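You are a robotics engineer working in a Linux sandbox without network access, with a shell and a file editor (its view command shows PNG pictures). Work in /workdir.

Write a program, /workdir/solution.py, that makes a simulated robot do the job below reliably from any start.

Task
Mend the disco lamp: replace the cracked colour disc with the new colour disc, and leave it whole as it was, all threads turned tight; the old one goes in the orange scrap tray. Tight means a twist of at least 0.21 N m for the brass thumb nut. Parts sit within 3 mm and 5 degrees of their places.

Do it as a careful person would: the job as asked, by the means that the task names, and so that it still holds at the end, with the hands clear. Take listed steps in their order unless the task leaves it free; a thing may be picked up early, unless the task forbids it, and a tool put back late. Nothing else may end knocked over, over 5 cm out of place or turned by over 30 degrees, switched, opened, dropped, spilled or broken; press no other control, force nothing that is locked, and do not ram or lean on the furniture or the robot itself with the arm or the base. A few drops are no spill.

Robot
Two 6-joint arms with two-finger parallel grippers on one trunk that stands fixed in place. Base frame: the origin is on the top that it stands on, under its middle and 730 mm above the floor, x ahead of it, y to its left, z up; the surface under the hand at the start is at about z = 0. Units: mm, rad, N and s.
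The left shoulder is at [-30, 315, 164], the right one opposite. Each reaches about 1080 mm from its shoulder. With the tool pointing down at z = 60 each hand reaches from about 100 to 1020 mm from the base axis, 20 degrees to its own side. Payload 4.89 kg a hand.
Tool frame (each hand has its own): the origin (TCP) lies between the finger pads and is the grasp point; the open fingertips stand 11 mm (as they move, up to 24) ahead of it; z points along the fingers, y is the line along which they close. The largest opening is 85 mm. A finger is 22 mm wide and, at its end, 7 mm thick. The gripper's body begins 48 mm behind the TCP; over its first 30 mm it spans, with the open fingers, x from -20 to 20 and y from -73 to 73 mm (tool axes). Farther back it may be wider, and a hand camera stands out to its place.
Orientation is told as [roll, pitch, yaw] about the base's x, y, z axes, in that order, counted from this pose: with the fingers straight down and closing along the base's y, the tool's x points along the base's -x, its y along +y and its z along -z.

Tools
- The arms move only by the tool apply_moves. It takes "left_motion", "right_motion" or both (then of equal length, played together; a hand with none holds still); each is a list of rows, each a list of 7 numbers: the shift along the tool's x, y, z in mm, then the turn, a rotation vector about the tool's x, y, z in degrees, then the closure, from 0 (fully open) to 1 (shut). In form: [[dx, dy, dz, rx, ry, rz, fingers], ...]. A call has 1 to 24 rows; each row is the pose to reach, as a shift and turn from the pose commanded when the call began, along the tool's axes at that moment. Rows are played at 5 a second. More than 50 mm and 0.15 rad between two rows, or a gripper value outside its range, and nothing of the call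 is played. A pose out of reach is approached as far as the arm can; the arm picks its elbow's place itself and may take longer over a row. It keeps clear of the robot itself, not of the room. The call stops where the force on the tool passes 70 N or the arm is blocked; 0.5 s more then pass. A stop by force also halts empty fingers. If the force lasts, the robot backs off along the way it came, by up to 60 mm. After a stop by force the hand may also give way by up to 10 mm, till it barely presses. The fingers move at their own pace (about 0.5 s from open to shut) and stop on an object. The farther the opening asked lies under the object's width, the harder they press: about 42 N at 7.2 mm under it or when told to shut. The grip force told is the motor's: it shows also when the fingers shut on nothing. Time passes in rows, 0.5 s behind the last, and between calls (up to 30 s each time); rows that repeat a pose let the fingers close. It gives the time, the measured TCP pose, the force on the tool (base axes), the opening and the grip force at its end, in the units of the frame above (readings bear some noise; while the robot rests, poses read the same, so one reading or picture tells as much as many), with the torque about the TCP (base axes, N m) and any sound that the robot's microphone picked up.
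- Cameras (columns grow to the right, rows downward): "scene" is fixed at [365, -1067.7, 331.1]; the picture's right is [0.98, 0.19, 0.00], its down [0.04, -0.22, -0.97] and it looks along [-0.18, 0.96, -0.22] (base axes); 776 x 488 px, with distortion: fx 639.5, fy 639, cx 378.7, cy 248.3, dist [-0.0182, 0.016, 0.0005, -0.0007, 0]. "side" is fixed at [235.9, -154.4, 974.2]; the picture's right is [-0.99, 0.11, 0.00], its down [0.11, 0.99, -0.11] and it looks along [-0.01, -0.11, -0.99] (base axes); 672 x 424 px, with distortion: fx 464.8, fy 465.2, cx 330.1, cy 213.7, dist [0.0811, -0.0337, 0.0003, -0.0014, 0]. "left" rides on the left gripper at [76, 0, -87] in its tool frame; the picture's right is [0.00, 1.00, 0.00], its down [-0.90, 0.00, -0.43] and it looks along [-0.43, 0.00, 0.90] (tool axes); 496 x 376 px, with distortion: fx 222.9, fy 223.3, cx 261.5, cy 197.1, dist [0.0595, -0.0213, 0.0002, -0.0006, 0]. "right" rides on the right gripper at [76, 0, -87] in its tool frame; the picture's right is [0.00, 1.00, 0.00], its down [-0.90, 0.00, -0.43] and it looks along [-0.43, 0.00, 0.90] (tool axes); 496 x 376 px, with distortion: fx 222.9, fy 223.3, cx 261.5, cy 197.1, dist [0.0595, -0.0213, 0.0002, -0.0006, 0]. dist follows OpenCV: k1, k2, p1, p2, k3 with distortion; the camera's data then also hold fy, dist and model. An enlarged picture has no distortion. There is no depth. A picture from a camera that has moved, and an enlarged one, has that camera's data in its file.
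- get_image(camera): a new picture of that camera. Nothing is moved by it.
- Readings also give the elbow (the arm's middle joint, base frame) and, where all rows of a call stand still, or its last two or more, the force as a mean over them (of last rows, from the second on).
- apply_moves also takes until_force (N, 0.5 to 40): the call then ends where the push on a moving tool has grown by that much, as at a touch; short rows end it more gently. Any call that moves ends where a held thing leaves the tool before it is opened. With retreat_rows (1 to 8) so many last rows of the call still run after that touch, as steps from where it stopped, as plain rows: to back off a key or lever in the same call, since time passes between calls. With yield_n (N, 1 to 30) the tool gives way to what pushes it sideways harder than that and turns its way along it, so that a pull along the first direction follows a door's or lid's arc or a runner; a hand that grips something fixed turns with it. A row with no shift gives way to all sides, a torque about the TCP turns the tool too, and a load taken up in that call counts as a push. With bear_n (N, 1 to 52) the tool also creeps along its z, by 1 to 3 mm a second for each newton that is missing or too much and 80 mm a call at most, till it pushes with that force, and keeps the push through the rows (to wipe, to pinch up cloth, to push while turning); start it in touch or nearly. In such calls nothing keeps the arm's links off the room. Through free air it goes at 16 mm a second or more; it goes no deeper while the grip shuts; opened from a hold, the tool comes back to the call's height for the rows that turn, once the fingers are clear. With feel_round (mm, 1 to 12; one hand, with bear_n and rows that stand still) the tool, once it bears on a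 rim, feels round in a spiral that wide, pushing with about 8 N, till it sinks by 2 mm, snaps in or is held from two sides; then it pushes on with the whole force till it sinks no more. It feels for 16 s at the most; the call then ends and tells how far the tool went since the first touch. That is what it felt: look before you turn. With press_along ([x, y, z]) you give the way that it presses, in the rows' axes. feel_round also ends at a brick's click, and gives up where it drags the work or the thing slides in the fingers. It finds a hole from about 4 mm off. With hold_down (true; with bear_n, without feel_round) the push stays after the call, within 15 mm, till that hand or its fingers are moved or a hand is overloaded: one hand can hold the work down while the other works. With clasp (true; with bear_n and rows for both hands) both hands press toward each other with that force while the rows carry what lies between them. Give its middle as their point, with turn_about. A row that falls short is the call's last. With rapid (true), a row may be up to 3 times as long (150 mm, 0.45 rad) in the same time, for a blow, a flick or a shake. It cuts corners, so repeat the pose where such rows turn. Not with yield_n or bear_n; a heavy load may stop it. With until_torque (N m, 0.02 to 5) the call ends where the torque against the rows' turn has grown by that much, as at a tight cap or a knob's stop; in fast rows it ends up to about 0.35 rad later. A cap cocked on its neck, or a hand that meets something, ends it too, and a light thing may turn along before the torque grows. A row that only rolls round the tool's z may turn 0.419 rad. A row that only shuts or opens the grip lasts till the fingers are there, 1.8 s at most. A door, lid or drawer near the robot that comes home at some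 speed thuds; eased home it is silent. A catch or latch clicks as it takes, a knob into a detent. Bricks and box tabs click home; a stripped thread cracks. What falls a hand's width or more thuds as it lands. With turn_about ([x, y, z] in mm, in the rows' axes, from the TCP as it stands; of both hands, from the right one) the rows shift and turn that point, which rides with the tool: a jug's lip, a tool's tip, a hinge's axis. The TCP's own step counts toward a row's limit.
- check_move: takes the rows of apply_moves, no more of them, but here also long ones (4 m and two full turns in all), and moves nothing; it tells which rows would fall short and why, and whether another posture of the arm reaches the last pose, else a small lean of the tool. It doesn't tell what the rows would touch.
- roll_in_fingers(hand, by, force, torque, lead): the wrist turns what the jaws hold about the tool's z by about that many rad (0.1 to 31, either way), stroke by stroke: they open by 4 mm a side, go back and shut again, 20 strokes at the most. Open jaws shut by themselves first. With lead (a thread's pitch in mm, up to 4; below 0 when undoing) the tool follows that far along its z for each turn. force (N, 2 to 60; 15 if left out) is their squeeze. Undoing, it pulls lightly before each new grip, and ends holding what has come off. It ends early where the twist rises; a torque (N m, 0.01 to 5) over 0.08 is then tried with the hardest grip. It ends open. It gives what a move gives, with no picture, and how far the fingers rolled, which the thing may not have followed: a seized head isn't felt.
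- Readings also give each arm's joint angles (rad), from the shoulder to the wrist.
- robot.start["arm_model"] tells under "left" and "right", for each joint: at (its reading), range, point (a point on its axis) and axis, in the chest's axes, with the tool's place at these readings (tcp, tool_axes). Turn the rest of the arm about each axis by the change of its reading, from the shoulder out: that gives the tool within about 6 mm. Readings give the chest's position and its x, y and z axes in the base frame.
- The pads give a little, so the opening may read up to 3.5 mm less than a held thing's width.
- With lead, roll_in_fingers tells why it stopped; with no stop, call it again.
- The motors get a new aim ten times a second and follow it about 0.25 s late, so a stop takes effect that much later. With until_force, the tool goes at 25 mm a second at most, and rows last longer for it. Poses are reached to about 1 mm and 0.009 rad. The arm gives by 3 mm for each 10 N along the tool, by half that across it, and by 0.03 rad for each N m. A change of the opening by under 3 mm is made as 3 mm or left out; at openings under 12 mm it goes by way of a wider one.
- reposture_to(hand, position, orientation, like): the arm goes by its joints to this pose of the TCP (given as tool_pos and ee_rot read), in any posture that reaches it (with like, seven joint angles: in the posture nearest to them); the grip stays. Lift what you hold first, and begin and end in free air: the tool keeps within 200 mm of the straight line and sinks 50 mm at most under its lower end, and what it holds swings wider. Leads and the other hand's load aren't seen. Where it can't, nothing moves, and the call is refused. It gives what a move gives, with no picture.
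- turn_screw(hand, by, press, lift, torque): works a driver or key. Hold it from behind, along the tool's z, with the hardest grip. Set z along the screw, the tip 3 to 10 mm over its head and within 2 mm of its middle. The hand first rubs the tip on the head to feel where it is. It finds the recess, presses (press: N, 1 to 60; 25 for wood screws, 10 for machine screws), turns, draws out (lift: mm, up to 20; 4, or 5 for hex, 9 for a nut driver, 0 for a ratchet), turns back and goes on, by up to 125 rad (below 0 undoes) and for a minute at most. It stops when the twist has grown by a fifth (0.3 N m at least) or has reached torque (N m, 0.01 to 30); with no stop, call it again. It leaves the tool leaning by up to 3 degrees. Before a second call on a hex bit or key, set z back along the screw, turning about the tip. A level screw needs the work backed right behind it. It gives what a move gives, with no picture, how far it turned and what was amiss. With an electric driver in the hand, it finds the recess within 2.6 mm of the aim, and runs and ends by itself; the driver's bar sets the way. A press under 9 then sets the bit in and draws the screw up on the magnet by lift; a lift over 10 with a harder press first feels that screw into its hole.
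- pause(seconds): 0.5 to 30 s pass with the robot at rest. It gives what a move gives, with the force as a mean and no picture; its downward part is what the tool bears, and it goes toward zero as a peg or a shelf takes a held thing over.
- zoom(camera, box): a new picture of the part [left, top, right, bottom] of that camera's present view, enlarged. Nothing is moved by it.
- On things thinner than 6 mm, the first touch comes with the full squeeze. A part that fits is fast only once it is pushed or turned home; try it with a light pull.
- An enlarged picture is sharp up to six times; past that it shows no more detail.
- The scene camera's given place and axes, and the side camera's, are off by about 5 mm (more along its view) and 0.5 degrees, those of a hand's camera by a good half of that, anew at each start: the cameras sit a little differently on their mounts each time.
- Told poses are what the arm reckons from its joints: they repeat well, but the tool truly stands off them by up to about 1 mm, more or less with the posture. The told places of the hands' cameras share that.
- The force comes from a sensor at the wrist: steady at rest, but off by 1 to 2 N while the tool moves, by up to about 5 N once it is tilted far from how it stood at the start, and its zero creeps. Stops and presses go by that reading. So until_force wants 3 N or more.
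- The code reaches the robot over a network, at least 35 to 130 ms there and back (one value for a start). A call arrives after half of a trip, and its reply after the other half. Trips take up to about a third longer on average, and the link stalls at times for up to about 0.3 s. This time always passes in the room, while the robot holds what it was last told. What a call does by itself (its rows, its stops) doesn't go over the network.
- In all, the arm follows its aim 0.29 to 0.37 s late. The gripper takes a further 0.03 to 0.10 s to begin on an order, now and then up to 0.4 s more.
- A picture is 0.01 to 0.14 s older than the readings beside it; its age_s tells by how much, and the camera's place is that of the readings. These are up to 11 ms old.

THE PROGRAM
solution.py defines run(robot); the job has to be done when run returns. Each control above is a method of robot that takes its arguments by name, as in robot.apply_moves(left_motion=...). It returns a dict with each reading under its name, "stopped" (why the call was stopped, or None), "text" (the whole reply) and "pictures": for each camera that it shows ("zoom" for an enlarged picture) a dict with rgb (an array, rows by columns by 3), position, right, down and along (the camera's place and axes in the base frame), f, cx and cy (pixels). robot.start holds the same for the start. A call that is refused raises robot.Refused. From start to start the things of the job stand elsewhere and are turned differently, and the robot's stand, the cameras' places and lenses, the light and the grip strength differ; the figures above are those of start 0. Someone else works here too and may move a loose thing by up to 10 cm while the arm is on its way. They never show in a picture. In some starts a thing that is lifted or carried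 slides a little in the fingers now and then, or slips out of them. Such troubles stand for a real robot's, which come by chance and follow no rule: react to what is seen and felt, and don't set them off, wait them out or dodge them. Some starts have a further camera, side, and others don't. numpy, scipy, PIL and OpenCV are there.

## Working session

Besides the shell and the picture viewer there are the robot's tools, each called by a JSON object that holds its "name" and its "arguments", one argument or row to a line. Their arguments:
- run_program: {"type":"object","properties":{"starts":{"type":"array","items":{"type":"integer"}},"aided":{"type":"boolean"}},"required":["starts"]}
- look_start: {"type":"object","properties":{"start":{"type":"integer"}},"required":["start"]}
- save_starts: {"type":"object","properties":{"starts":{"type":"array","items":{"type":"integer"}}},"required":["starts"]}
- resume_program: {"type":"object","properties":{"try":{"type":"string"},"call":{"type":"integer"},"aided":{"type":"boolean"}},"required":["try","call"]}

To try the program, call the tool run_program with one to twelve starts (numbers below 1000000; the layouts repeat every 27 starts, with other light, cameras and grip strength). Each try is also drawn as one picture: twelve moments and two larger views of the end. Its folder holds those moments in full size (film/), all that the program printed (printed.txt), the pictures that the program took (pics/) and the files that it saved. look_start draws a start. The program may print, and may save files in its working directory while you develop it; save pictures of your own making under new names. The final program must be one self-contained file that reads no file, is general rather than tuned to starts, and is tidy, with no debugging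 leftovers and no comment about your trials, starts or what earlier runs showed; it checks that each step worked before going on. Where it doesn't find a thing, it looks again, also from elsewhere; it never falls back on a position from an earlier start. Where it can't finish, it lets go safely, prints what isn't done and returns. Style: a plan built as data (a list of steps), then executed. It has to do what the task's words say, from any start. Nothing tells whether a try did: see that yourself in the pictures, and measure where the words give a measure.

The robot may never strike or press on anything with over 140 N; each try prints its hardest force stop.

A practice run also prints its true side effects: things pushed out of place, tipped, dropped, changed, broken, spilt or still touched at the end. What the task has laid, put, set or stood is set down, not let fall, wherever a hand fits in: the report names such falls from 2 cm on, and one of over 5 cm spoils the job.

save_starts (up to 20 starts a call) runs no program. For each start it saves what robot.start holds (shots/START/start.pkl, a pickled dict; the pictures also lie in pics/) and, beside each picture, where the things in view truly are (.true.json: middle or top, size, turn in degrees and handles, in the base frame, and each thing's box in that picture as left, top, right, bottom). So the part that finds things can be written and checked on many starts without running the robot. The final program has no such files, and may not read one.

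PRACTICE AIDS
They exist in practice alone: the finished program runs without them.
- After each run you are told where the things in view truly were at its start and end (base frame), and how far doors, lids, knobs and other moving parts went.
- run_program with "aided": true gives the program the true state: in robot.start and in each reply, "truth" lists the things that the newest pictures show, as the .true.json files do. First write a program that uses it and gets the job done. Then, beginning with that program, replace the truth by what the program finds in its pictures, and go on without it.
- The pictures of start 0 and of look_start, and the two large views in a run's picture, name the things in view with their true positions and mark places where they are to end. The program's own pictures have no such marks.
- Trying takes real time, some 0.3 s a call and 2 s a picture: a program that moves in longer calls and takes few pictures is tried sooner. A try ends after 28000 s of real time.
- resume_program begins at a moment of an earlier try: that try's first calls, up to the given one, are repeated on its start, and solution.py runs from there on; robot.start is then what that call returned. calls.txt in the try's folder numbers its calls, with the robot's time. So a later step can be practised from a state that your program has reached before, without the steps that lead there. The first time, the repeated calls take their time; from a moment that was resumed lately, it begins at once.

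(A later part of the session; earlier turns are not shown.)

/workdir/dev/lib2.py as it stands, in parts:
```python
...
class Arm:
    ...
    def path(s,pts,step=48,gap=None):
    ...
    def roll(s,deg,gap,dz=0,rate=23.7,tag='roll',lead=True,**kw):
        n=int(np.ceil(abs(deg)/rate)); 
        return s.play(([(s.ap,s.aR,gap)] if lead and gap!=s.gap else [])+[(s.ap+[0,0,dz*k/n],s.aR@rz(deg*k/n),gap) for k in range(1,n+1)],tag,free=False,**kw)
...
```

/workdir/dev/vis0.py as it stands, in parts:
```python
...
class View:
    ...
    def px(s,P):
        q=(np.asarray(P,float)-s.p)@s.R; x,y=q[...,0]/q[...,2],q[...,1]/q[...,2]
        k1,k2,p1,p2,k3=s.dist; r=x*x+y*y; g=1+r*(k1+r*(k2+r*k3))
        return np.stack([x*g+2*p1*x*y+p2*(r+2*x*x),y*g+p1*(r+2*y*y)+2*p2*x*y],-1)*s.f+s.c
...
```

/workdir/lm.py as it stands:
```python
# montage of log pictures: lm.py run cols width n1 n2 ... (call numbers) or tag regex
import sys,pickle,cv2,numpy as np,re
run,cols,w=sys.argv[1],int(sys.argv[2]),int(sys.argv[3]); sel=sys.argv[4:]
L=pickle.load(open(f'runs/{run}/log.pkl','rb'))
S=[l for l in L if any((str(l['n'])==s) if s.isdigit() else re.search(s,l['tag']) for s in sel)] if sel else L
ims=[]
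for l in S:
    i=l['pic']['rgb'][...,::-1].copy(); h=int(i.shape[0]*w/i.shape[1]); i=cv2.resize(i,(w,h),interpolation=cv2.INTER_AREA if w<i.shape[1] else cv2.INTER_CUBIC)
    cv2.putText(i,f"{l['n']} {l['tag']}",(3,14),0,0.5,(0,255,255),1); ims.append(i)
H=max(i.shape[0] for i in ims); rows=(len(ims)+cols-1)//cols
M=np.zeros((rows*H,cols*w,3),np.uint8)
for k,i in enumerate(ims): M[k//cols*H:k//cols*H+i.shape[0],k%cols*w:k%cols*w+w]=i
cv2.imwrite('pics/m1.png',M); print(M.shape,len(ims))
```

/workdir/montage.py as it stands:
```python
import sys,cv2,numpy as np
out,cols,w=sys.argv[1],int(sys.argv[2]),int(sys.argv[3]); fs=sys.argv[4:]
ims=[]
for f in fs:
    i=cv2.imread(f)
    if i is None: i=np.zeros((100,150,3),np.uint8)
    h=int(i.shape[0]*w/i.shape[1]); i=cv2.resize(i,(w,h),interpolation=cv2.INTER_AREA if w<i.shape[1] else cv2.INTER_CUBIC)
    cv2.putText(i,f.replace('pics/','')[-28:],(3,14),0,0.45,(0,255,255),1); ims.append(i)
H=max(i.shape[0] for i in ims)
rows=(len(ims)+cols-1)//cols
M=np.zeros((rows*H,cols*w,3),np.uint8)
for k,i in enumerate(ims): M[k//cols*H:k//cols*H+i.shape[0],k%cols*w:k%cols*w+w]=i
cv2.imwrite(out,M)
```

```bash
cd /workdir; cat > show.py <<'E'
import re,sys
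t=open(f'runs/{sys.argv[1]}/printed.txt').read().split('\n')
for l in t:
    if re.match(r'(left_|right_|chest|.{0,12}\]$)',l) or not l.strip(): continue
    l=re.sub(r' e \[.*?\]','',l); l=re.sub(r' +',' ',l); l=l.replace("['stopped in row","[stop")
    print(l[:150])
E
python3 show.py 013_start7 | grep -E 'tight|insert|push|pull|touch|rif|stop|nut \[250.0, 1[23]' | cut -c1-135
```

```text
touch n 4 t 201.7 p [ 370.9 -165.1 42. ] rot [-0.1 -0.2 0.3] F [-0.1, -0.1, 1.4] T [0.08, 0.01, 0.02] w 27.4 g 21.6 [stop 5 (left hand)
touch n 25 t 218.5 p [366.8 105.4 95.4] rot [ 0. 0. -0.2] F [-0.1, -0.4, 0.3] T [0.03, -0.05, 0.04] w 14.0 g 43.8 [stop 5 (left hand): 
touch n 46 t 234.5 p [366.5 -38. 41.3] rot [ 0. 0. -0.2] F [0.7, -0.6, 1.9] T [0.11, 0.12, 0.02] w 56.2 g 25.4 [stop 5 (left hand): the
pull n 60 t 245.0 p [251.2 79.7 109.8] rot [-0.1 -0.1 -0.1] F [0.2, 0.1, 1.1] T [0.01, 0.04, 0.0] w 14.8 g 44.0 ['heard: pop']
pull n 61 t 246.9 p [251.3 79.6 109.6] rot [-0.1 -0.1 -0.1] F [0.0, -0.6, 0.4] T [0.12, 0.01, 0.01] w 14.8 g 44.0 
pull n 62 t 247.8 p [251. 79.7 110.4] rot [-0.1 0. -0.1] F [0.1, -0.7, 0.7] T [0.12, 0.01, 0.01] w 14.8 g 43.7 
pull n 63 t 248.8 p [251.1 79.7 111.6] rot [-0.1 0. -0.1] F [-0.1, 0.0, 0.5] T [0.04, -0.03, 0.01] w 14.8 g 42.9 
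pull n 64 t 249.8 p [251. 79.7 112.4] rot [-0.1 0. -0.1] F [0.0, -0.4, 0.8] T [0.08, 0.01, 0.02] w 14.8 g 43.8 
pull n 65 t 250.7 p [250.8 79.6 113.4] rot [-0.1 0. -0.1] F [-0.4, -0.5, 0.5] T [0.1, -0.05, 0.03] w 14.8 g 43.9 
touch n 70 t 257.4 p [260.6 -45. 35.6] rot [ 0.1 -0.1 -89.8] F [0.1, -0.8, 1.9] T [0.12, -0.02, 0.01] w 14.8 g 43.5 [stop 5 (left hand)
touch n 88 t 273.0 p [ 245.6 -130.5 43.3] rot [ 0.1 0.1 -0.3] F [0.2, -0.5, 1.3] T [0.08, -0.01, 0.01] w 18.0 g 43.6 [stop 5 (left hand
insert n 116 t 294.5 p [250.5 80.2 119.1] rot [0. 0.1 0.1] F [-0.2, 0.0, 0.4] T [0.03, -0.03, 0.0] w 16.9 g 43.8 [stop 4 (left hand): t
insert n 126 t 308.2 p [250.8 79.9 108. ] rot [ 0.1 -0.1 -0.4] F [0.2, -0.3, 1.5] T [0.06, 0.03, 0.0] w 14.8 g 44.3 [stop 6 (left hand)
push n 128 t 309.2 p [250.9 79.9 107.9] rot [ 0.1 -0.1 -0.4] F [-0.2, 0.5, 6.4] T [0.07, 0.09, -0.01] w 14.8 g 43.3 
push n 129 t 310.2 p [251.1 79.7 107.8] rot [ 0.1 -0.1 -0.4] F [-0.6, 1.2, 8.9] T [0.03, 0.11, 0.01] w 14.8 g 43.6 
push n 130 t 311.2 p [250.7 79.9 107.1] rot [ 0. -0.1 -0.1] F [-1.7, 1.0, 9.8] T [0.14, 0.05, 0.01] w 14.8 g 44.4 ['heard: snap']
push n 131 t 312.1 p [250.7 79.9 107.1] rot [ 0. -0.1 -0.1] F [-2.9, 2.5, 14.9] T [0.13, 0.1, 0.01] w 14.8 g 44.4 
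push n 132 t 313.1 p [250.7 79.9 107.1] rot [ 0. -0.1 -0.1] F [-3.7, 3.0, 17.9] T [0.14, 0.05, 0.02] w 14.8 g 44.1 
push n 133 t 314.0 p [250.8 79.8 107.1] rot [-0.1 -0.2 -0.1] F [-4.3, 4.1, 23.4] T [0.16, 0.15, 0.0] w 14.8 g 43.7 
insert n 144 t 328.9 p [250.8 80.2 87.6] rot [-0.1 -0.2 -0.1] F [0.2, -1.0, 2.1] T [0.16, 0.02, 0.0] w 56.2 g 25.6 [stop 6 (left hand):
insert n 157 t 342.4 p [251.1 80.2 147.4] rot [ 0. 0.2 -0.1] F [-0.1, 0.2, 2.1] T [-0.01, -0.04, 0.01] w 14.0 g 43.6 [stop 9 (left hand
insert n 171 t 358.5 p [250.3 12.1 102.7] rot [ -0.1 -0.1 118.1] F [0.5, -0.5, 1.5] T [0.07, 0.05, 0.01] w 25.9 g 18.1 [stop 5 (left ha
 TRUE brass thumb nut [250.0, 12.0, 80.0] 5.0 0 [71.0, 89.0]
 TRUE brass thumb nut [250.0, 12.0, 79.0] 33.0 0 [70.0, 88.0]
 TRUE brass thumb nut [250.0, 12.0, 78.0] 61.0 0 [69.0, 87.0]
 TRUE brass thumb nut [250.0, 12.0, 77.0] 79.0 0 [68.0, 86.0]
 TRUE brass thumb nut [250.0, 12.0, 76.0] 108.0 0 [67.0, 85.0]
 TRUE brass thumb nut [250.0, 12.0, 75.0] 135.0 0 [66.0, 84.0]
 TRUE brass thumb nut [250.0, 12.0, 74.0] 169.0 0 [65.0, 83.0]
roll n 192 t 420.0 p [250.1 11.8 96.6] rot [ 0.1 -0.1 -75.7] F [0.2, 0.1, 1.5] T [0.04, 0.06, -0.08] w 27.7 g 24.6 [stop 5 (left hand):
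 TRUE brass thumb nut [250.0, 12.0, 74.0] -21.0 0 [65.0, 83.0]
tight n 196 t 424.0 p [250. 11.7 96.6] rot [ 0.1 -0.1 -18. ] F [0.1, 0.2, 1.6] T [0.01, 0.07, 0.06] w 27.7 g 43.7 
 TRUE brass thumb nut [250.0, 12.0, 74.0] -24.0 0 [65.0, 83.0]
tight n 198 t 425.1 p [250. 11.7 96.6] rot [ 0.1 -0.1 -20.5] F [0.6, -1.1, 1.5] T [0.17, 0.12, 0.09] w 27.7 g 43.3 
 TRUE brass thumb nut [250.0, 12.0, 74.0] -26.0 0 [65.0, 83.0]
tight n 200 t 426.2 p [250. 11.7 96.6] rot [ 0.1 -0.1 -23. ] F [0.7, -0.2, 1.1] T [0.04, 0.12, 0.11] w 27.7 g 44.1 
 TRUE brass thumb nut [250.0, 12.0, 74.0] -29.0 0 [65.0, 83.0]
tight n 202 t 427.3 p [250. 11.7 96.6] rot [ 0.1 -0.1 -25.4] F [0.5, -0.6, 1.2] T [0.11, 0.12, 0.14] w 27.7 g 44.1 
 TRUE brass thumb nut [250.0, 12.0, 74.0] -31.0 0 [65.0, 83.0]
tight n 204 t 428.4 p [250. 11.7 96.6] rot [ 0.1 -0.1 -27.8] F [-0.1, -0.2, 1.5] T [0.03, 0.01, 0.16] w 27.7 g 43.5 
 TRUE brass thumb nut [250.0, 12.0, 74.0] -34.0 0 [65.0, 83.0]
tight n 206 t 429.5 p [250. 11.7 96.6] rot [ 0.1 -0.1 -30.2] F [0.1, 0.1, 1.4] T [-0.01, 0.06, 0.14] w 27.7 g 43.7 
 TRUE brass thumb nut [250.0, 12.0, 74.0] -36.0 0 [65.0, 83.0]
tight n 208 t 430.6 p [250. 11.7 96.5] rot [ 0.1 -0.1 -32.6] F [0.5, -0.6, 1.1] T [0.1, 0.1, 0.2] w 27.7 g 44.1 
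 TRUE brass thumb nut [250.0, 12.0, 74.0] -38.0 0 [65.0, 83.0]
tight n 210 t 431.8 p [250. 11.7 96.5] rot [ 0.1 -0.1 -35. ] F [0.1, -0.9, 1.6] T [0.11, 0.04, 0.22] w 27.7 g 43.7 
 TRUE brass thumb nut [250.0, 12.0, 74.0] -41.0 0 [65.0, 83.0]
tight n 212 t 432.8 p [250. 11.7 96.5] rot [ 0.1 -0.1 -37.4] F [0.2, -0.4, 1.2] T [0.06, 0.09, 0.31] w 27.7 g 44.0 
 TRUE brass thumb nut [250.0, 12.0, 74.0] -43.0 0 [65.0, 83.0]
tight n 214 t 433.9 p [250. 11.7 96.5] rot [ 0.1 -0.1 -39.9] F [0.5, -1.1, 1.1] T [0.12, 0.11, 0.29] w 27.7 g 43.8 
 TRUE brass thumb nut [250.0, 12.0, 74.0] -46.0 0 [65.0, 83.0]
tight n 216 t 435.0 p [250. 11.8 96.5] rot [ 0.1 -0.1 -42.6] F [0.4, -0.6, 1.9] T [0.29, 0.0, 0.32] w 27.7 g 44.1 
 TRUE brass thumb nut [250.0, 12.0, 74.0] -48.0 0 [65.0, 83.0]
tight n 218 t 436.1 p [250. 11.7 96.5] rot [ 0.1 -0.1 -44.8] F [0.3, -0.8, 1.5] T [0.2, -0.02, 0.34] w 27.7 g 43.9 
 TRUE brass thumb nut [250.0, 12.0, 74.0] -50.0 0 [65.0, 83.0]
 TRUE brass thumb nut [250.0, 12.0, 74.0] -50.0 0 [65.0, 83.0]
insert n 231 t 452.7 p [250.5 148.6 103.3] rot [ 0.1 0.1 134.7] F [0.6, -0.9, 2.7] T [0.14, 0.08, -0.01] w 25.9 g 21.4 [stop 5 (left ha
 TRUE brass thumb nut [250.0, 13.0, 74.0] -51.0 0 [65.0, 83.0]
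 TRUE brass thumb nut [250.0, 13.0, 74.0] -50.0 0 [65.0, 83.0]
rif n 244 t 524.9 p [250. 148.3 97.1] rot [ -0.1 0.4 -20.8] F [0.5, -0.6, 1.2] T [0.1, 0.11, -0.01] w 41.0 g 0.0 ['fingers rolled: 9.00
 TRUE brass thumb nut [250.0, 13.0, 74.0] -50.0 0 [65.0, 83.0]
rif n 246 t 539.6 p [249.8 148.4 97. ] rot [ 0.1 0.5 -13.8] F [0.4, -0.1, 1.1] T [0.04, 0.08, 0.01] w 41.0 g 0.0 ['fingers rolled: 0.89
stopped: the twist at the wrist rose to the torque asked for
 TRUE brass thumb nut [250.0, 13.0, 74.0] -50.0 0 [65.0, 83.0]
```

```bash
cd /workdir; python3 lm.py 012_start1 4 400 guard dome
```

```text
(1818, 1600, 3) 22
```

View /workdir/pics/m1.png

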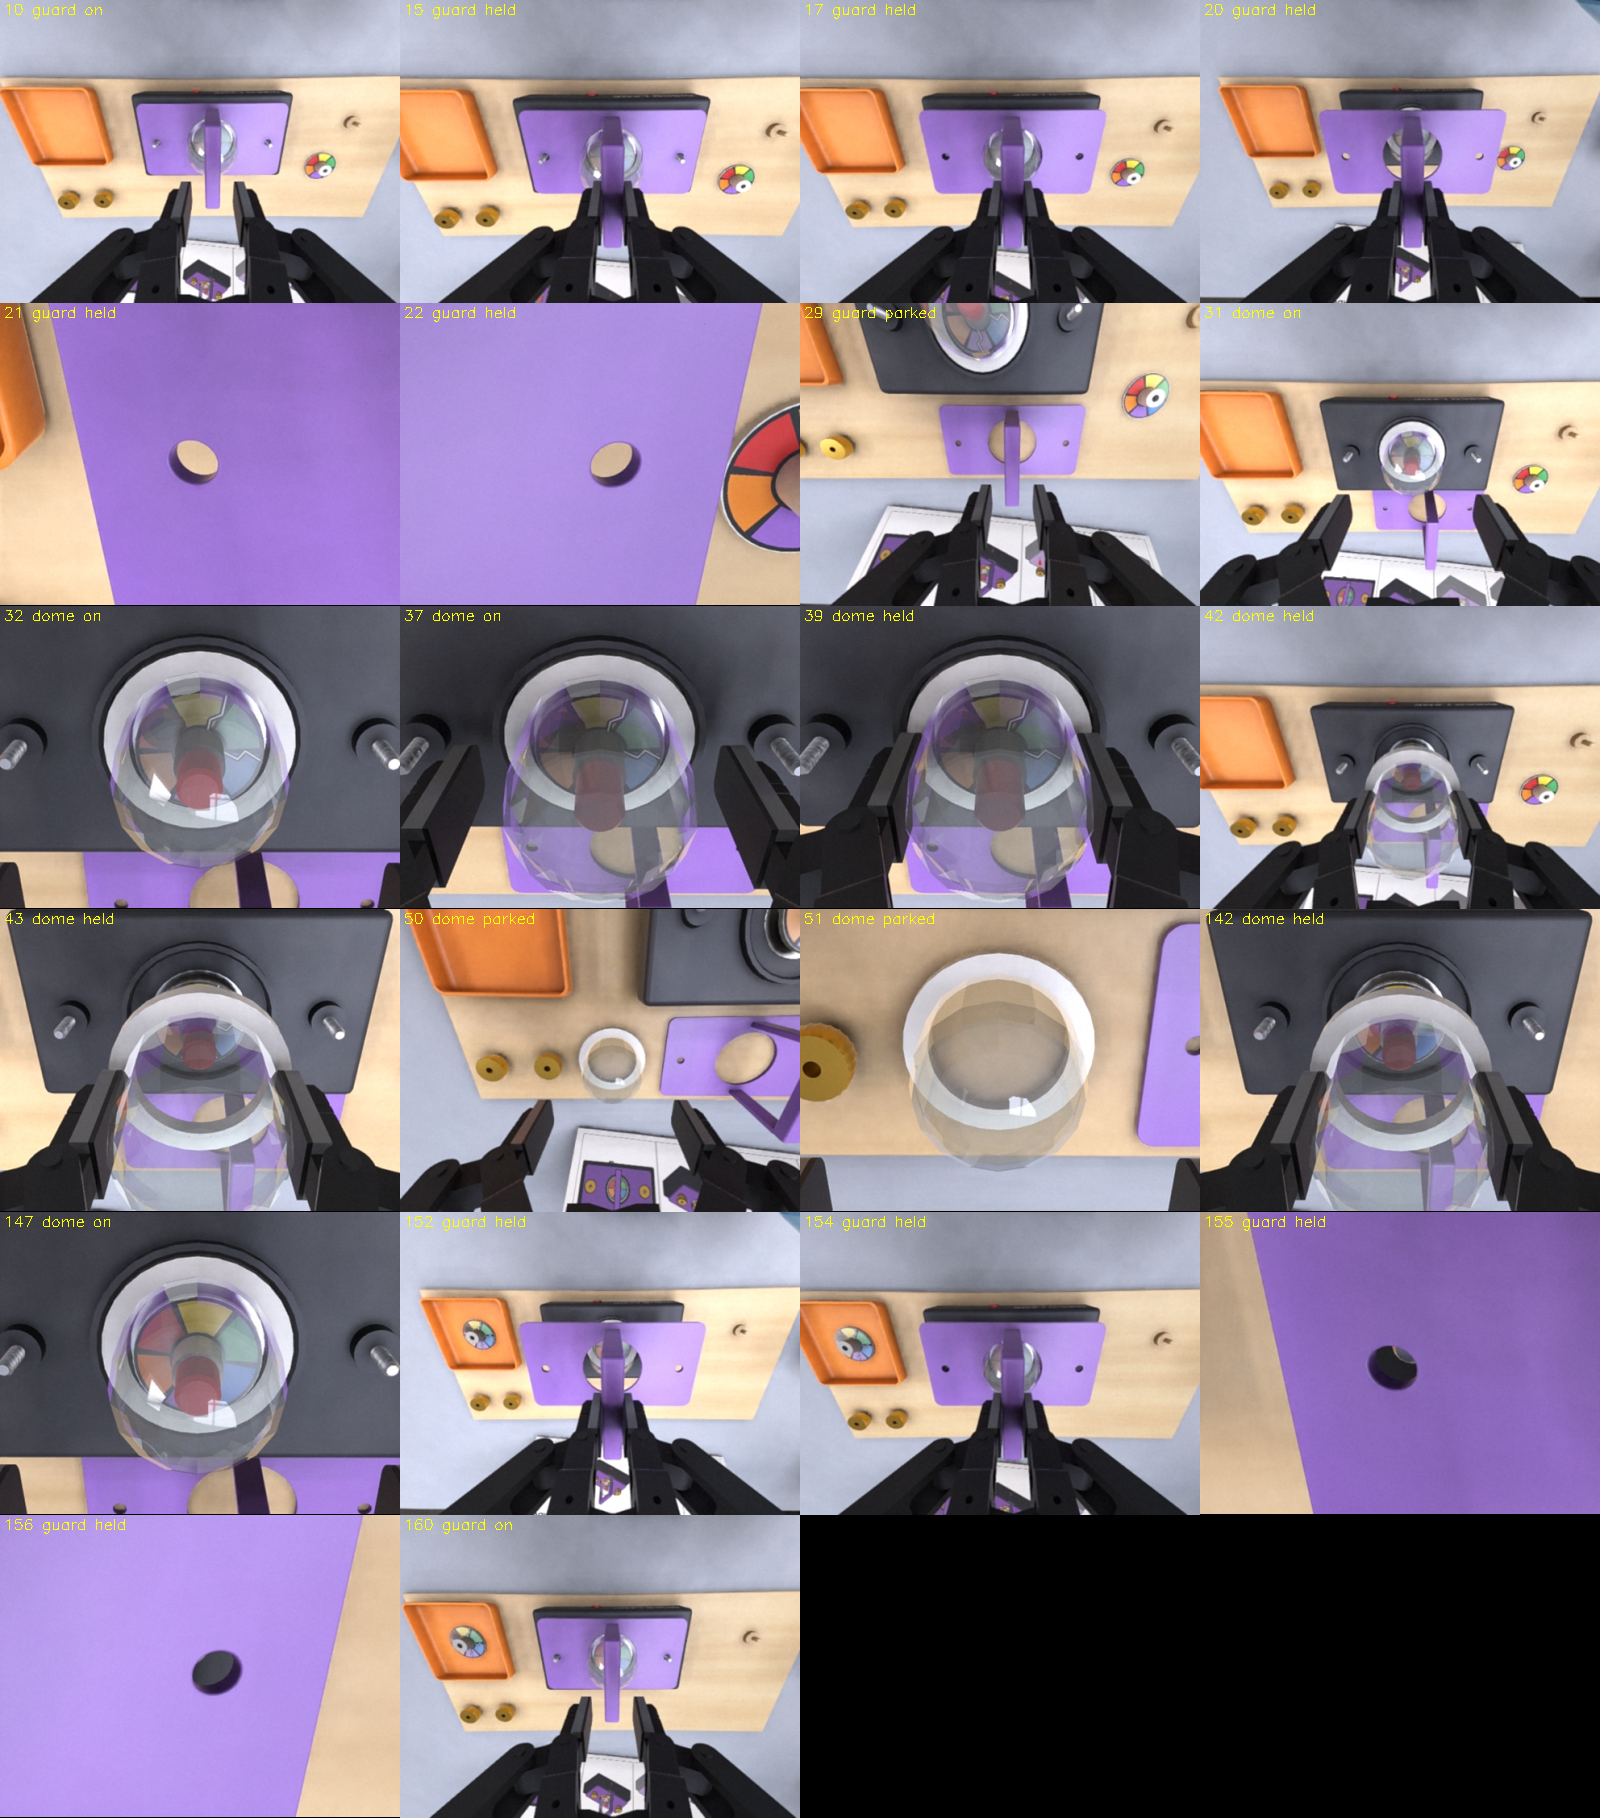

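```bash
cd /workdir; python3 lm.py 013_start7 4 400 cap 'old (on|held)' new 'nut (parked|held)' stud
```

```text
(2727, 1600, 3) 34
```

View /workdir/pics/m1.png

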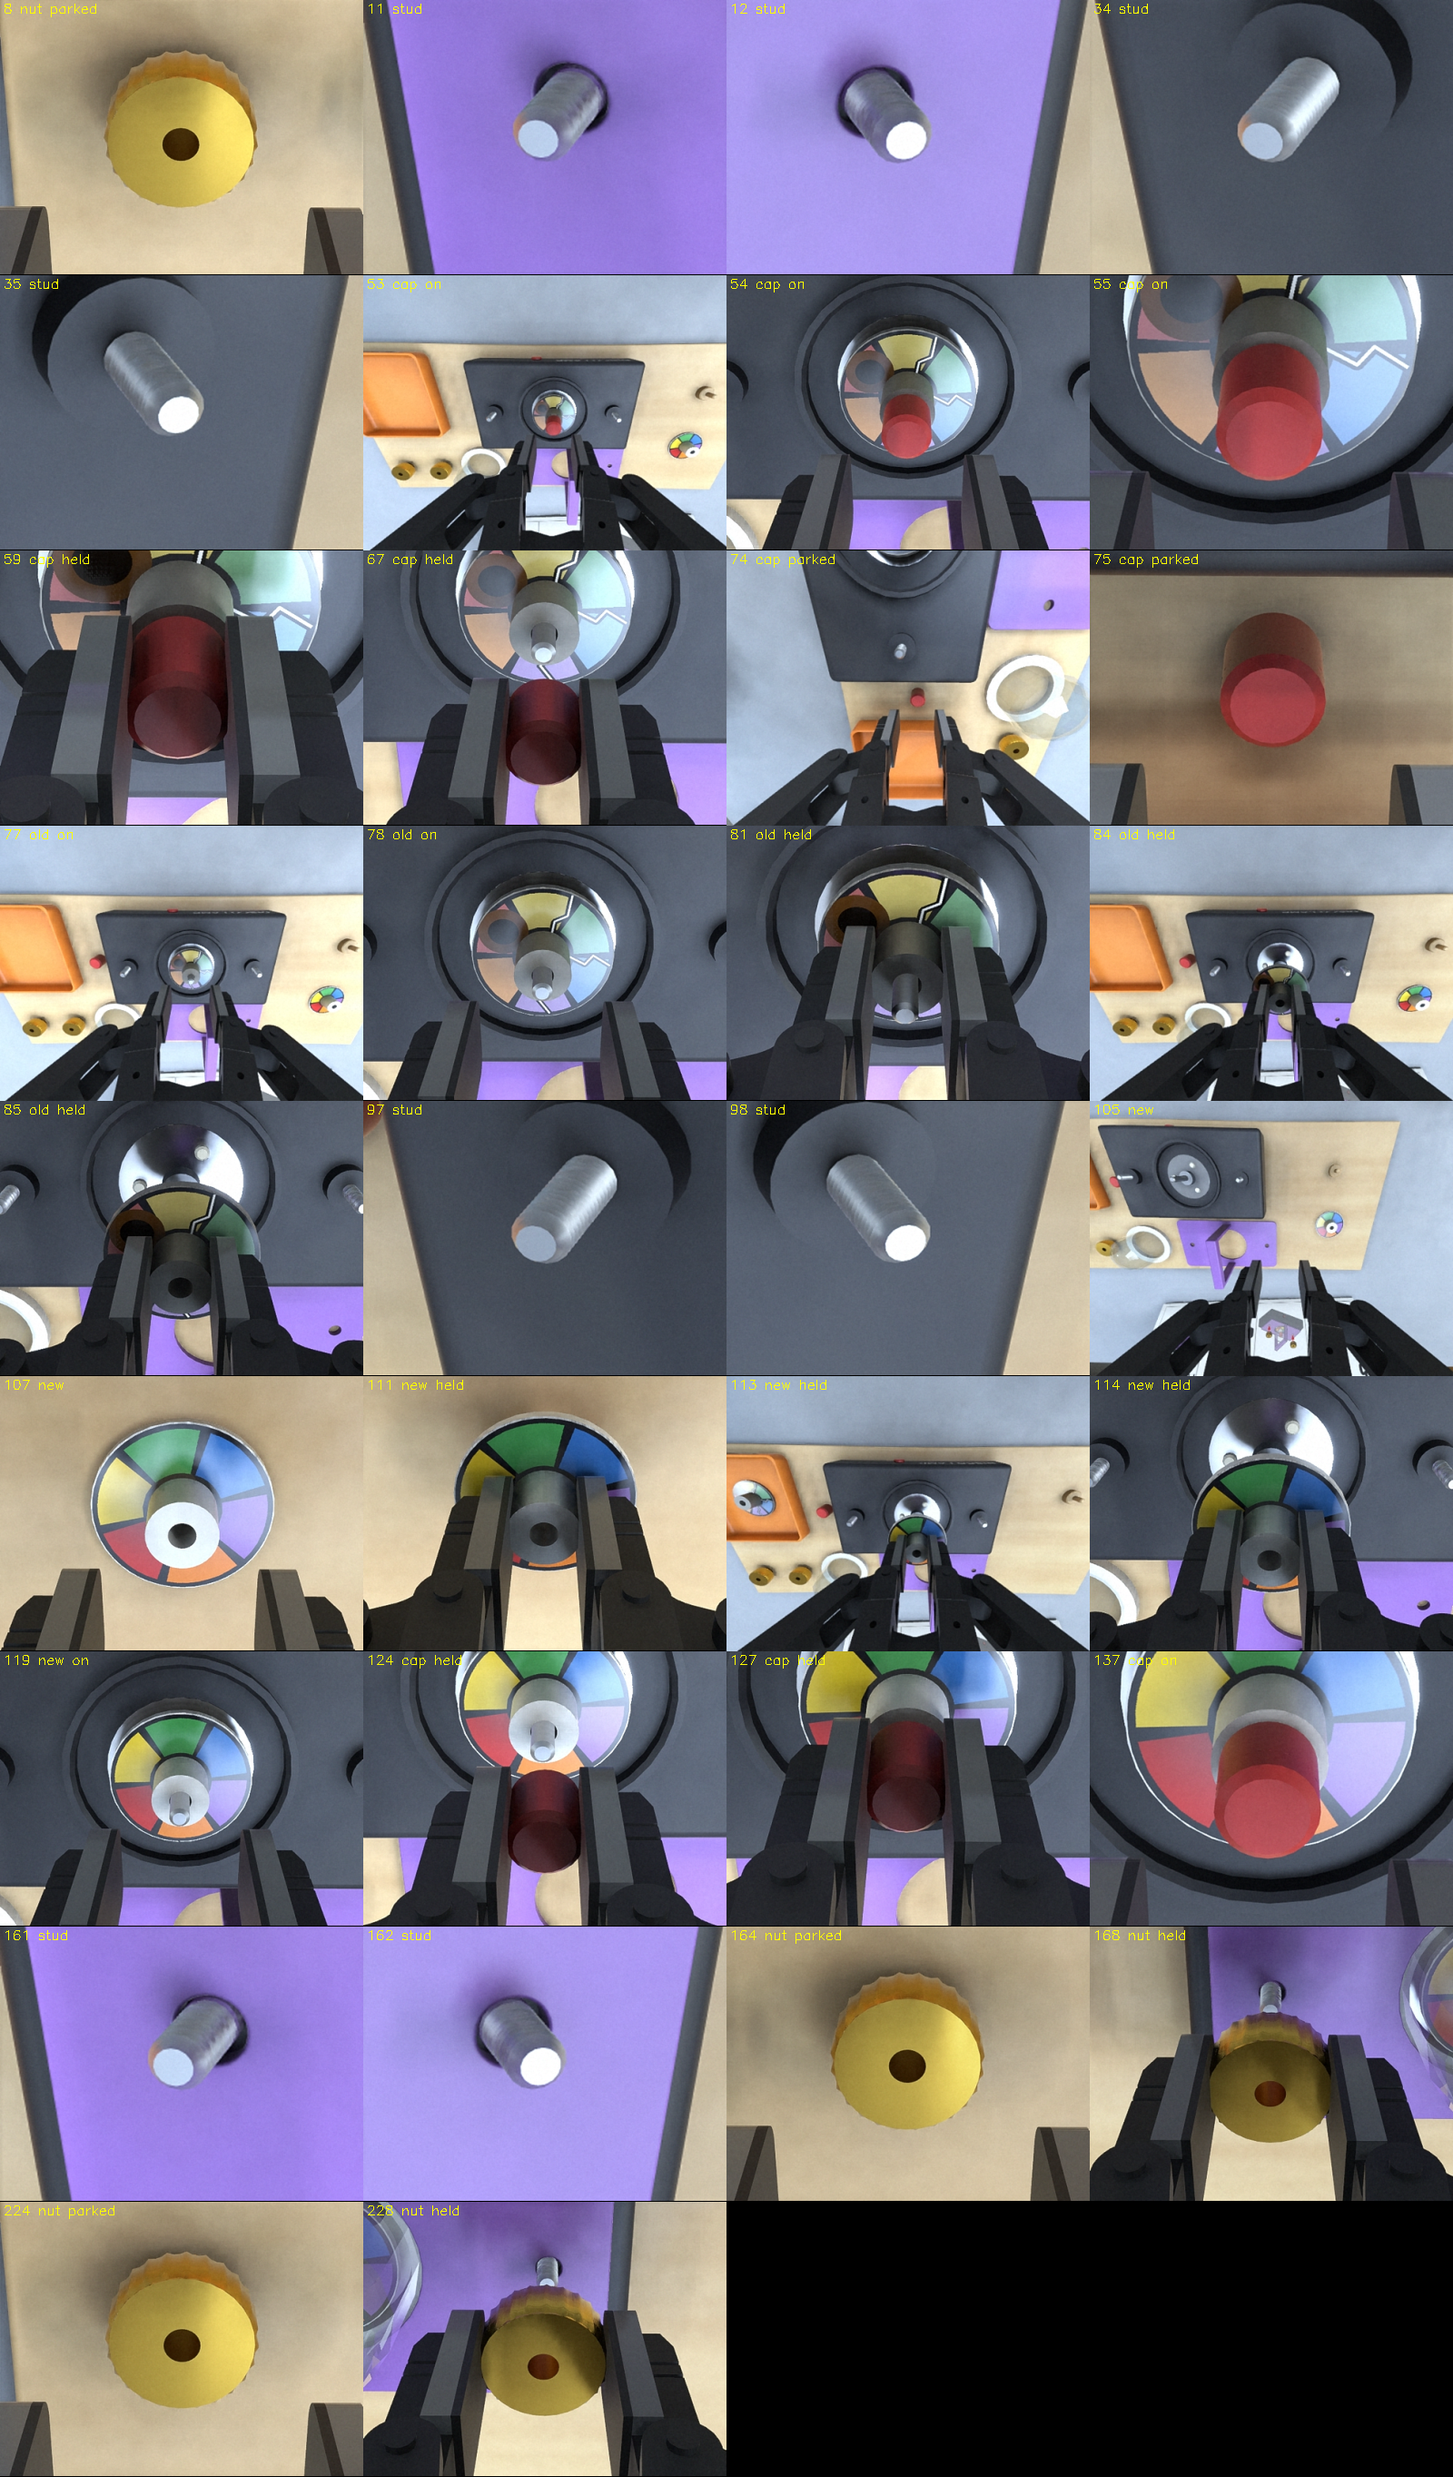

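```bash
cd /workdir; cat > dev/rings.py <<'E'
import sys,pickle; sys.path.insert(0,'dev')
from vis0 import *
from scipy.ndimage import maximum_filter
def load(run): return {l['n']:l for l in pickle.load(open(f'runs/{run}/log.pkl','rb'))}
def hough(l,c,rs,zs,top=10,clip=12):
    v=View(l['pic'],l['fix']); I=cv2.GaussianBlur(v.rgb.astype(np.float32),(0,0),1.0)
    gx=cv2.Sobel(I,cv2.CV_32F,1,0)/8; gy=cv2.Sobel(I,cv2.CV_32F,0,1)/8
    t=np.arange(96)*2*np.pi/96; toward=np.arctan2(*(v.p-[*c,0])[1::-1]); t=t+toward; u=np.stack([np.cos(t),np.sin(t),0*t],-1)
    S=np.zeros((len(zs),len(rs),96))
    for i,z in enumerate(zs):
        P=np.array([*c,z])+rs[:,None,None]*u[None]; U=v.px(P).astype(np.float32); T=np.roll(U,-1,1)-np.roll(U,1,1); T/=np.linalg.norm(T,axis=2,keepdims=True)
        a=cv2.remap(gx,U[...,0],U[...,1],1); b=cv2.remap(gy,U[...,0],U[...,1],1)
        g=np.linalg.norm(a*T[...,1:]-b*T[...,:1],axis=2); S[i]=g/(g+clip/3)
    M=S.mean(2); pk=np.argwhere((M==maximum_filter(M,7))); pk=sorted(pk,key=lambda p:-M[tuple(p)])[:top]
    print(l['n'],l['tag'])
    for i,j in pk: print(f'   r {rs[j]:.2f} z {zs[i]:.2f} s {M[i,j]:.2f} ',''.join(str(min(9,int(x*10))) for x in np.roll(S[i,j],2).reshape(24,4).mean(1)))
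if __name__=='__main__':
  for run,c in (('012_start1',(262.7,-261.6)),('013_start7',(250.52,80.17))):
    L=load(run); tag=lambda s:[l for l in L.values() if l['tag']==s]
    print(run)
    hough(tag('bare')[1],c,np.arange(1,45,0.08),np.arange(50,93,0.2),12)
    hough(tag('dome on')[1],c,np.arange(20,45,0.08),np.arange(50,70,0.2),6)
    hough(tag('cap on')[2],c,np.arange(3,12,0.04),np.arange(75,100,0.1),6)
    hough(tag('new on')[0],c,np.arange(1,27,0.08),np.arange(58,93,0.2),8)
E
python3 dev/rings.py
```

```text
012_start1
95 bare
   r 25.88 z 54.80 s 0.90  579999999999999999999997
   r 2.36 z 91.80 s 0.86  999888986898888899998578
   r 3.08 z 90.40 s 0.82  788876898899998877779955
   r 3.16 z 50.40 s 0.77  899856777657885677776999
   r 3.08 z 83.00 s 0.74  214579997779998898789963
   r 3.16 z 63.20 s 0.74  887889997531134898788899
   r 1.00 z 54.60 s 0.72  665256777888888567777777
   r 1.08 z 86.80 s 0.71  788762458888888887743566
   r 7.40 z 50.40 s 0.70  658999865683146337987899
   r 7.96 z 62.00 s 0.70  999997777783157643258899
   r 3.80 z 82.40 s 0.68  113799999888888953851872
   r 36.60 z 54.40 s 0.67  664365667778887777544677
32 dome on
   r 35.92 z 61.60 s 0.93  999999998899999989999999
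   r 26.48 z 61.60 s 0.82  888766888468888999888888
   r 37.68 z 58.00 s 0.80  788753598888899886788887
   r 23.76 z 67.20 s 0.75  666679777578888986889645
   r 25.68 z 57.40 s 0.72  888858966443176778898888
   r 26.16 z 59.40 s 0.71  888869657355167876887878
55 cap on
   r 7.52 z 95.30 s 0.73  877534787888888777677467
   r 6.28 z 97.40 s 0.55  776435531588888872000257
   r 8.16 z 96.70 s 0.51  777656462145665214058447
   r 8.48 z 97.30 s 0.51  777561240257776414165537
   r 9.00 z 79.80 s 0.50  774457885111111178884446
   r 7.40 z 80.40 s 0.47  777665542110111226766666
119 new on
   r 23.40 z 67.60 s 0.90  999999986899899999978899
   r 23.24 z 66.40 s 0.88  999999988998888867888889
   r 8.92 z 81.40 s 0.86  998888888898889988777899
   r 1.96 z 91.20 s 0.86  999988888888888888877899
   r 24.04 z 66.60 s 0.86  899878999998888888864899
   r 23.24 z 64.60 s 0.85  897899789979978878887899
   r 2.44 z 92.20 s 0.83  999889878778888788984689
   r 22.60 z 67.40 s 0.83  997887787888888888877668
013_start7
95 bare
   r 25.80 z 55.20 s 0.91  487999999999999999999998
   r 3.08 z 91.00 s 0.91  888889999999999999997888
   r 2.20 z 92.60 s 0.87  998888699999999987887789
   r 7.96 z 62.60 s 0.78  999988888885138776779999
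   r 3.16 z 50.00 s 0.77  999866778757688577765899
   r 1.08 z 86.80 s 0.77  888886466888888876637888
   r 3.24 z 63.40 s 0.76  888898999732123589999999
   r 3.08 z 83.20 s 0.73  111799999778888889998632
   r 7.72 z 50.20 s 0.71  689999974574136335899998
   r 36.60 z 54.40 s 0.70  655256788788888677777646
   r 3.32 z 79.60 s 0.69  001799899858787589999710
   r 3.48 z 78.60 s 0.69  112898789838885699999831
32 dome on
   r 35.76 z 62.20 s 0.95  999999999999999999999999
   r 26.64 z 62.40 s 0.86  998689889859988999998778
   r 37.68 z 58.40 s 0.79  777887448899999999547888
   r 23.60 z 68.40 s 0.76  666889876758988789886576
   r 24.48 z 67.00 s 0.76  776577668858888977879865
   r 24.16 z 65.20 s 0.74  776486888835766889899865
55 cap on
   r 7.48 z 96.40 s 0.77  777558777888888888875467
   r 6.24 z 98.60 s 0.54  777411215888888622322356
   r 7.44 z 81.60 s 0.51  777677763111112115777777
   r 8.52 z 94.40 s 0.51  222361144678888874346421
   r 8.80 z 99.40 s 0.50  774332541257876414138567
   r 7.68 z 82.40 s 0.50  777664473111211125777777
119 new on
   r 23.56 z 66.80 s 0.90  999999999998899997688999
   r 23.40 z 65.60 s 0.89  999999988899899887778999
   r 9.00 z 80.60 s 0.89  999889899999889898778889
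   r 1.96 z 91.80 s 0.88  999889999988889999876899
   r 24.12 z 65.60 s 0.88  999974999999899999987799
   r 23.80 z 64.80 s 0.86  999978887899999888788689
   r 23.56 z 63.40 s 0.85  989979998787997886488799
   r 23.08 z 64.20 s 0.84  999999877887997888546899
```

```bash
cd /workdir; python3 montage.py pics/m1.png 4 400 $(for s in 0 2 3 4 5 6 8 9 10 11 13 15; do ls shots/$s/pics/*scene.png; ls shots/$s/pics/*right.png; done); python3 - <<'E'
import pickle
s=pickle.load(open('/workdir/shots/0/start.pkl','rb'))
print([k for k in s]); import pprint; pprint.pprint(s['arm_model'],width=200,compact=True)
for n in range(17):
    s=pickle.load(open(f'/workdir/shots/{n}/start.pkl','rb')); print(n,s['left_tool_pos'],s['right_tool_pos'],list(s['pictures']),s['pictures']['scene']['position'])
E
grep -h -A3 -i 'short\|lean' runs/00[5-9]*/printed.txt runs/010*/printed.txt | grep -i 'short\|lean\|reach' | cut -c1-400 | sort | uniq | head -12
```

```text
['stopped', 'text', 't', 'left_tool_pos', 'left_ee_rot', 'left_contact_force', 'left_wrist_torque', 'left_width', 'left_grip_force', 'left_joint angles', 'left_elbow', 'right_tool_pos', 'right_ee_rot', 'right_contact_force', 'right_wrist_torque', 'right_width', 'right_grip_force', 'right_joint angles', 'right_elbow', 'chest position', 'chest axes', 'pictures', 'arm_model']
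{'left': {'at': [0.70651, 0.1227, 0.0, 1.45927, 1.58197, 1.57062, 0.70703],
          'axis': [[0.0, 0.0, -1.0], [0.6492, 0.7606, 0.0], [0.0, 0.0, 0.0], [0.6492, 0.7606, 0.0], [-0.6492, -0.7606, 0.0], [0.7606, -0.6492, -0.0001], [0.0002, 0.0001, 1.0]],
          'point': [[60.0, 420.0, 0.0], [-29.6, 315.0, 0.0], [-29.6, 315.0, 0.0], [95.0, 380.9, 421.8], [393.2, 126.4, 417.4], [310.7, 29.8, 417.4], [386.8, -35.1, 317.4]],
          'range': [[-2.96706, 2.96706], [-1.65806, 1.95477], [0.0, 0.0], [0.03491, 2.86234], [-1.15192, 4.76475], [-2.96706, 2.96706], [-3.05433, 3.05433]],
          'slides': [False, False, False, False, False, False, False],
          'tcp': [386.7, -35.1, 175.4],
          'tool_axes': [[-1.0, -0.0006, 0.0002], [-0.0006, 1.0, -0.0001], [-0.0002, -0.0001, -1.0]]},
 'right': {'at': [-0.5969, -0.60057, 0.0, 1.99858, 1.39591, 1.5708, -0.59795],
           'axis': [[0.0, 0.0, 1.0], [0.562, 0.8271, 0.0], [0.0, 0.0, 0.0], [0.562, 0.8271, 0.0], [-0.562, -0.8271, 0.0], [-0.8271, 0.562, 0.0021], [-0.0017, 0.0012, -1.0]],
           'point': [[60.0, -420.0, 0.0], [137.6, -305.9, 0.0], [137.6, -305.9, 0.0], [-134.7, -279.2, 350.7], [184.7, -496.3, 418.1], [256.1, -391.2, 418.1], [338.6, -447.3, 317.9]],
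           'range': [[-2.96706, 2.96706], [-1.65806, 1.95477], [0.0, 0.0], [0.03491, 2.86234], [-1.15192, 4.76475], [-2.96706, 2.96706], [-3.05433, 3.05433]],
           'slides': [False, False, False, False, False, False, False],
           'tcp': [338.4, -447.1, 175.8],
           'tool_axes': [[-1.0, -0.0011, 0.0017], [-0.0011, 1.0, 0.0012], [-0.0017, 0.0012, -1.0]]}}
0 [386.6, -35.1, 339.4] [338.5, -447.2, 339.7] ['scene', 'right', 'left', 'side'] [  365.  -1067.7   331.1]
1 [472.5, -44.4, 272.2] [475.6, -577.6, 321.3] ['scene', 'right', 'left', 'side'] [  387.3 -1111.8   430.5]
2 [552.3, -97.0, 275.4] [339.0, -447.4, 306.8] ['scene', 'right', 'left', 'side'] [ 565.1 -950.2  504.6]
3 [383.5, -64.0, 319.9] [432.0, -537.5, 325.2] ['scene', 'right', 'left', 'side'] [  439.3 -1106.3   368.5]
4 [604.7, 498.9, 275.6] [557.4, -64.9, 355.8] ['scene', 'right', 'left', 'side'] [ 771.9 -585.1  426.1]
5 [386.7, -38.4, 367.6] [487.2, -596.2, 344.6] ['scene', 'right', 'left', 'side'] [334.4 494.  401.5]
6 [384.0, -57.6, 346.7] [537.1, -573.2, 322.0] ['scene', 'right', 'left', 'side'] [  597.6 -1142.7   332.3]
7 [454.3, 465.7, 321.4] [555.7, -77.4, 315.2] ['scene', 'right', 'left', 'side'] [ 820.3 -423.4  534.5]
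8 [563.2, 514.8, 312.1] [474.5, -7.2, 273.2] ['scene', 'right', 'left', 'side'] [ 126.8 -688.8  519.9]
9 [561.0, 0.2, 323.8] [414.0, -501.3, 373.8] ['scene', 'right', 'left', 'side'] [  547.4 -1045.    427.3]
10 [436.8, 432.7, 358.0] [558.0, -55.1, 326.1] ['scene', 'right', 'left', 'side'] [ 208.6 -648.9  517.4]
11 [560.0, -34.3, 310.3] [273.1, -388.7, 335.0] ['scene', 'right', 'left', 'side'] [ 704.1 -938.2  490.5]
12 [561.3, -16.9, 303.3] [269.1, -391.9, 339.9] ['scene', 'right', 'left', 'side'] [1120.9 -365.1  360.6]
13 [474.1, -7.7, 295.9] [268.3, -391.8, 317.4] ['scene', 'right', 'left', 'side'] [ 642.8 -949.   449.2]
14 [560.6, -18.5, 332.2] [441.9, -553.6, 373.7] ['scene', 'right', 'left', 'side'] [ 547.8 -987.1  516.8]
15 [543.7, 423.1, 356.2] [557.6, -62.9, 318.5] ['scene', 'right', 'left', 'side'] [  105.5 -1027.6   602.8]
16 [561.1, -11.9, 323.9] [495.8, -537.6, 350.5] ['scene', 'right', 'left', 'side'] [  496.1 -1039.4   460.9]
[0, 0, 0, 0, 0, 24, 0] n 48 t 33.4 p [249.2  10.8 135.3] rot [  -0.4     0.11 -125.82] F [0.1, 0.4, 0.0] T [-0.07, 0.01, 0.0] w 85.1 g 0.1 ['right hand out of reach, approached as far as the arm can: row 2 (row 2: joint 6 at its end (1 is at the shoulder); short by 1.0 mm and 0.209 rad)']
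back n 21 t 259.9 p [ 214.  -215.8   97.4] rot [   0.      0.11 -154.18] F [0.0, 0.4, 0.1] T [-0.04, 0.03, 0.0] w 36.3 g 0.1 ['right hand out of reach, approached as far as the arm can: row 9 (row 9: joint 6 at its end (1 is at the shoulder); short by 1.0 mm and 0.297 rad)']
back n 25 t 271.4 p [ 214.4 -216.6   99. ] rot [  -0.29    0.4  -155.04] F [-0.2, 0.8, 0.2] T [-0.12, -0.03, 0.0] w 35.5 g 0.0 ['right hand out of reach, approached as far as the arm can: row 8 (row 8: joint 6 at its end (1 is at the shoulder); short by 1.0 mm and 0.175 rad)']
back n 29 t 283.3 p [ 214.5 -217.9  100.3] rot [  -0.52    0.   -155.33] F [-0.1, 0.6, 0.9] T [-0.06, -0.01, 0.0] w 35.9 g 0.2 ['right hand out of reach, approached as far as the arm can: row 7 (row 7: joint 6 at its end (1 is at the shoulder); short by 1.0 mm and 0.314 rad)']
go n 120 t 33.3 p [285.3 -91.1 274.2] rot [ 0.57 -0.29 40.22] F [0.3, 0.2, -0.4] T [-0.03, 0.04, 0.0] w 85.1 g 0.1 q [0.92 0.14 0.   1.61 1.73 1.58 1.62] stop stopped in row 16 (left hand): the arm was blocked (upper arm on something outside); the commanded pose is now the measured one ["left joints allow a turn about the tool's z of: [4.538, -1.396]", 'the left upper arm leant on something, up to
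go n 16 t 12.2 p [251.4  79.9 200.5] rot [  -0.29    0.52 -121.01] F [-0.1, 0.0, 0.0] T [-0.02, -0.02, 0.0] w 85.1 g 0.0 ['right hand out of reach, approached as far as the arm can: row 5 (row 5: joint 6 at its end (1 is at the shoulder); short by 1.0 mm and 0.105 rad)']
go n 16 t 12.7 p [251.1  79.  199.5] rot [   0.      0.23 -120.78] F [-0.4, -0.6, -0.3] T [0.08, -0.06, 0.0] w 85.3 g 0.1 ['right hand out of reach, approached as far as the arm can: row 5 (row 5: joint 6 at its end (1 is at the shoulder); short by 1.0 mm and 0.105 rad)']
go n 233 t 53.6 p [419.7 480.5 420.8] rot [-0.29  0.    0.17] F [0.0, 0.0, -0.3] T [0.01, -0.02, 0.0] w 85.1 g 0.0 q [-0.55 -0.34  0.    1.66  1.32  1.57 -0.54] stop None ["left joints allow a turn about the tool's z of: [2.443, -3.491]", 'the left upper arm leant on something, up to 76 N', 'hardest press of base, trunk or arm so far: 137 N', 'stops so far: 1'] []
left hand would fall short: row 1 (row 1: the arm would meet the other arm; short by 3.0 mm and 0.0 rad; another posture of the arm reaches the last pose)
left hand would fall short: row 1, 2 (row 1: the arm would meet the other arm; short by 12.0 mm and 0.0 rad; another posture of the arm reaches the last pose)
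left hand would fall short: row 1, 2 (row 1: the arm would meet the other arm; short by 25.0 mm and 0.0 rad; another posture of the arm reaches the last pose)
left hand would fall short: row 1, 2 (row 1: the arm would meet the other arm; short by 37.0 mm and 0.017 rad; no clear posture reaches the last pose from here; it does with the tool turned by [-0.367, 0.367, 0.0] rad about the base axes)
```

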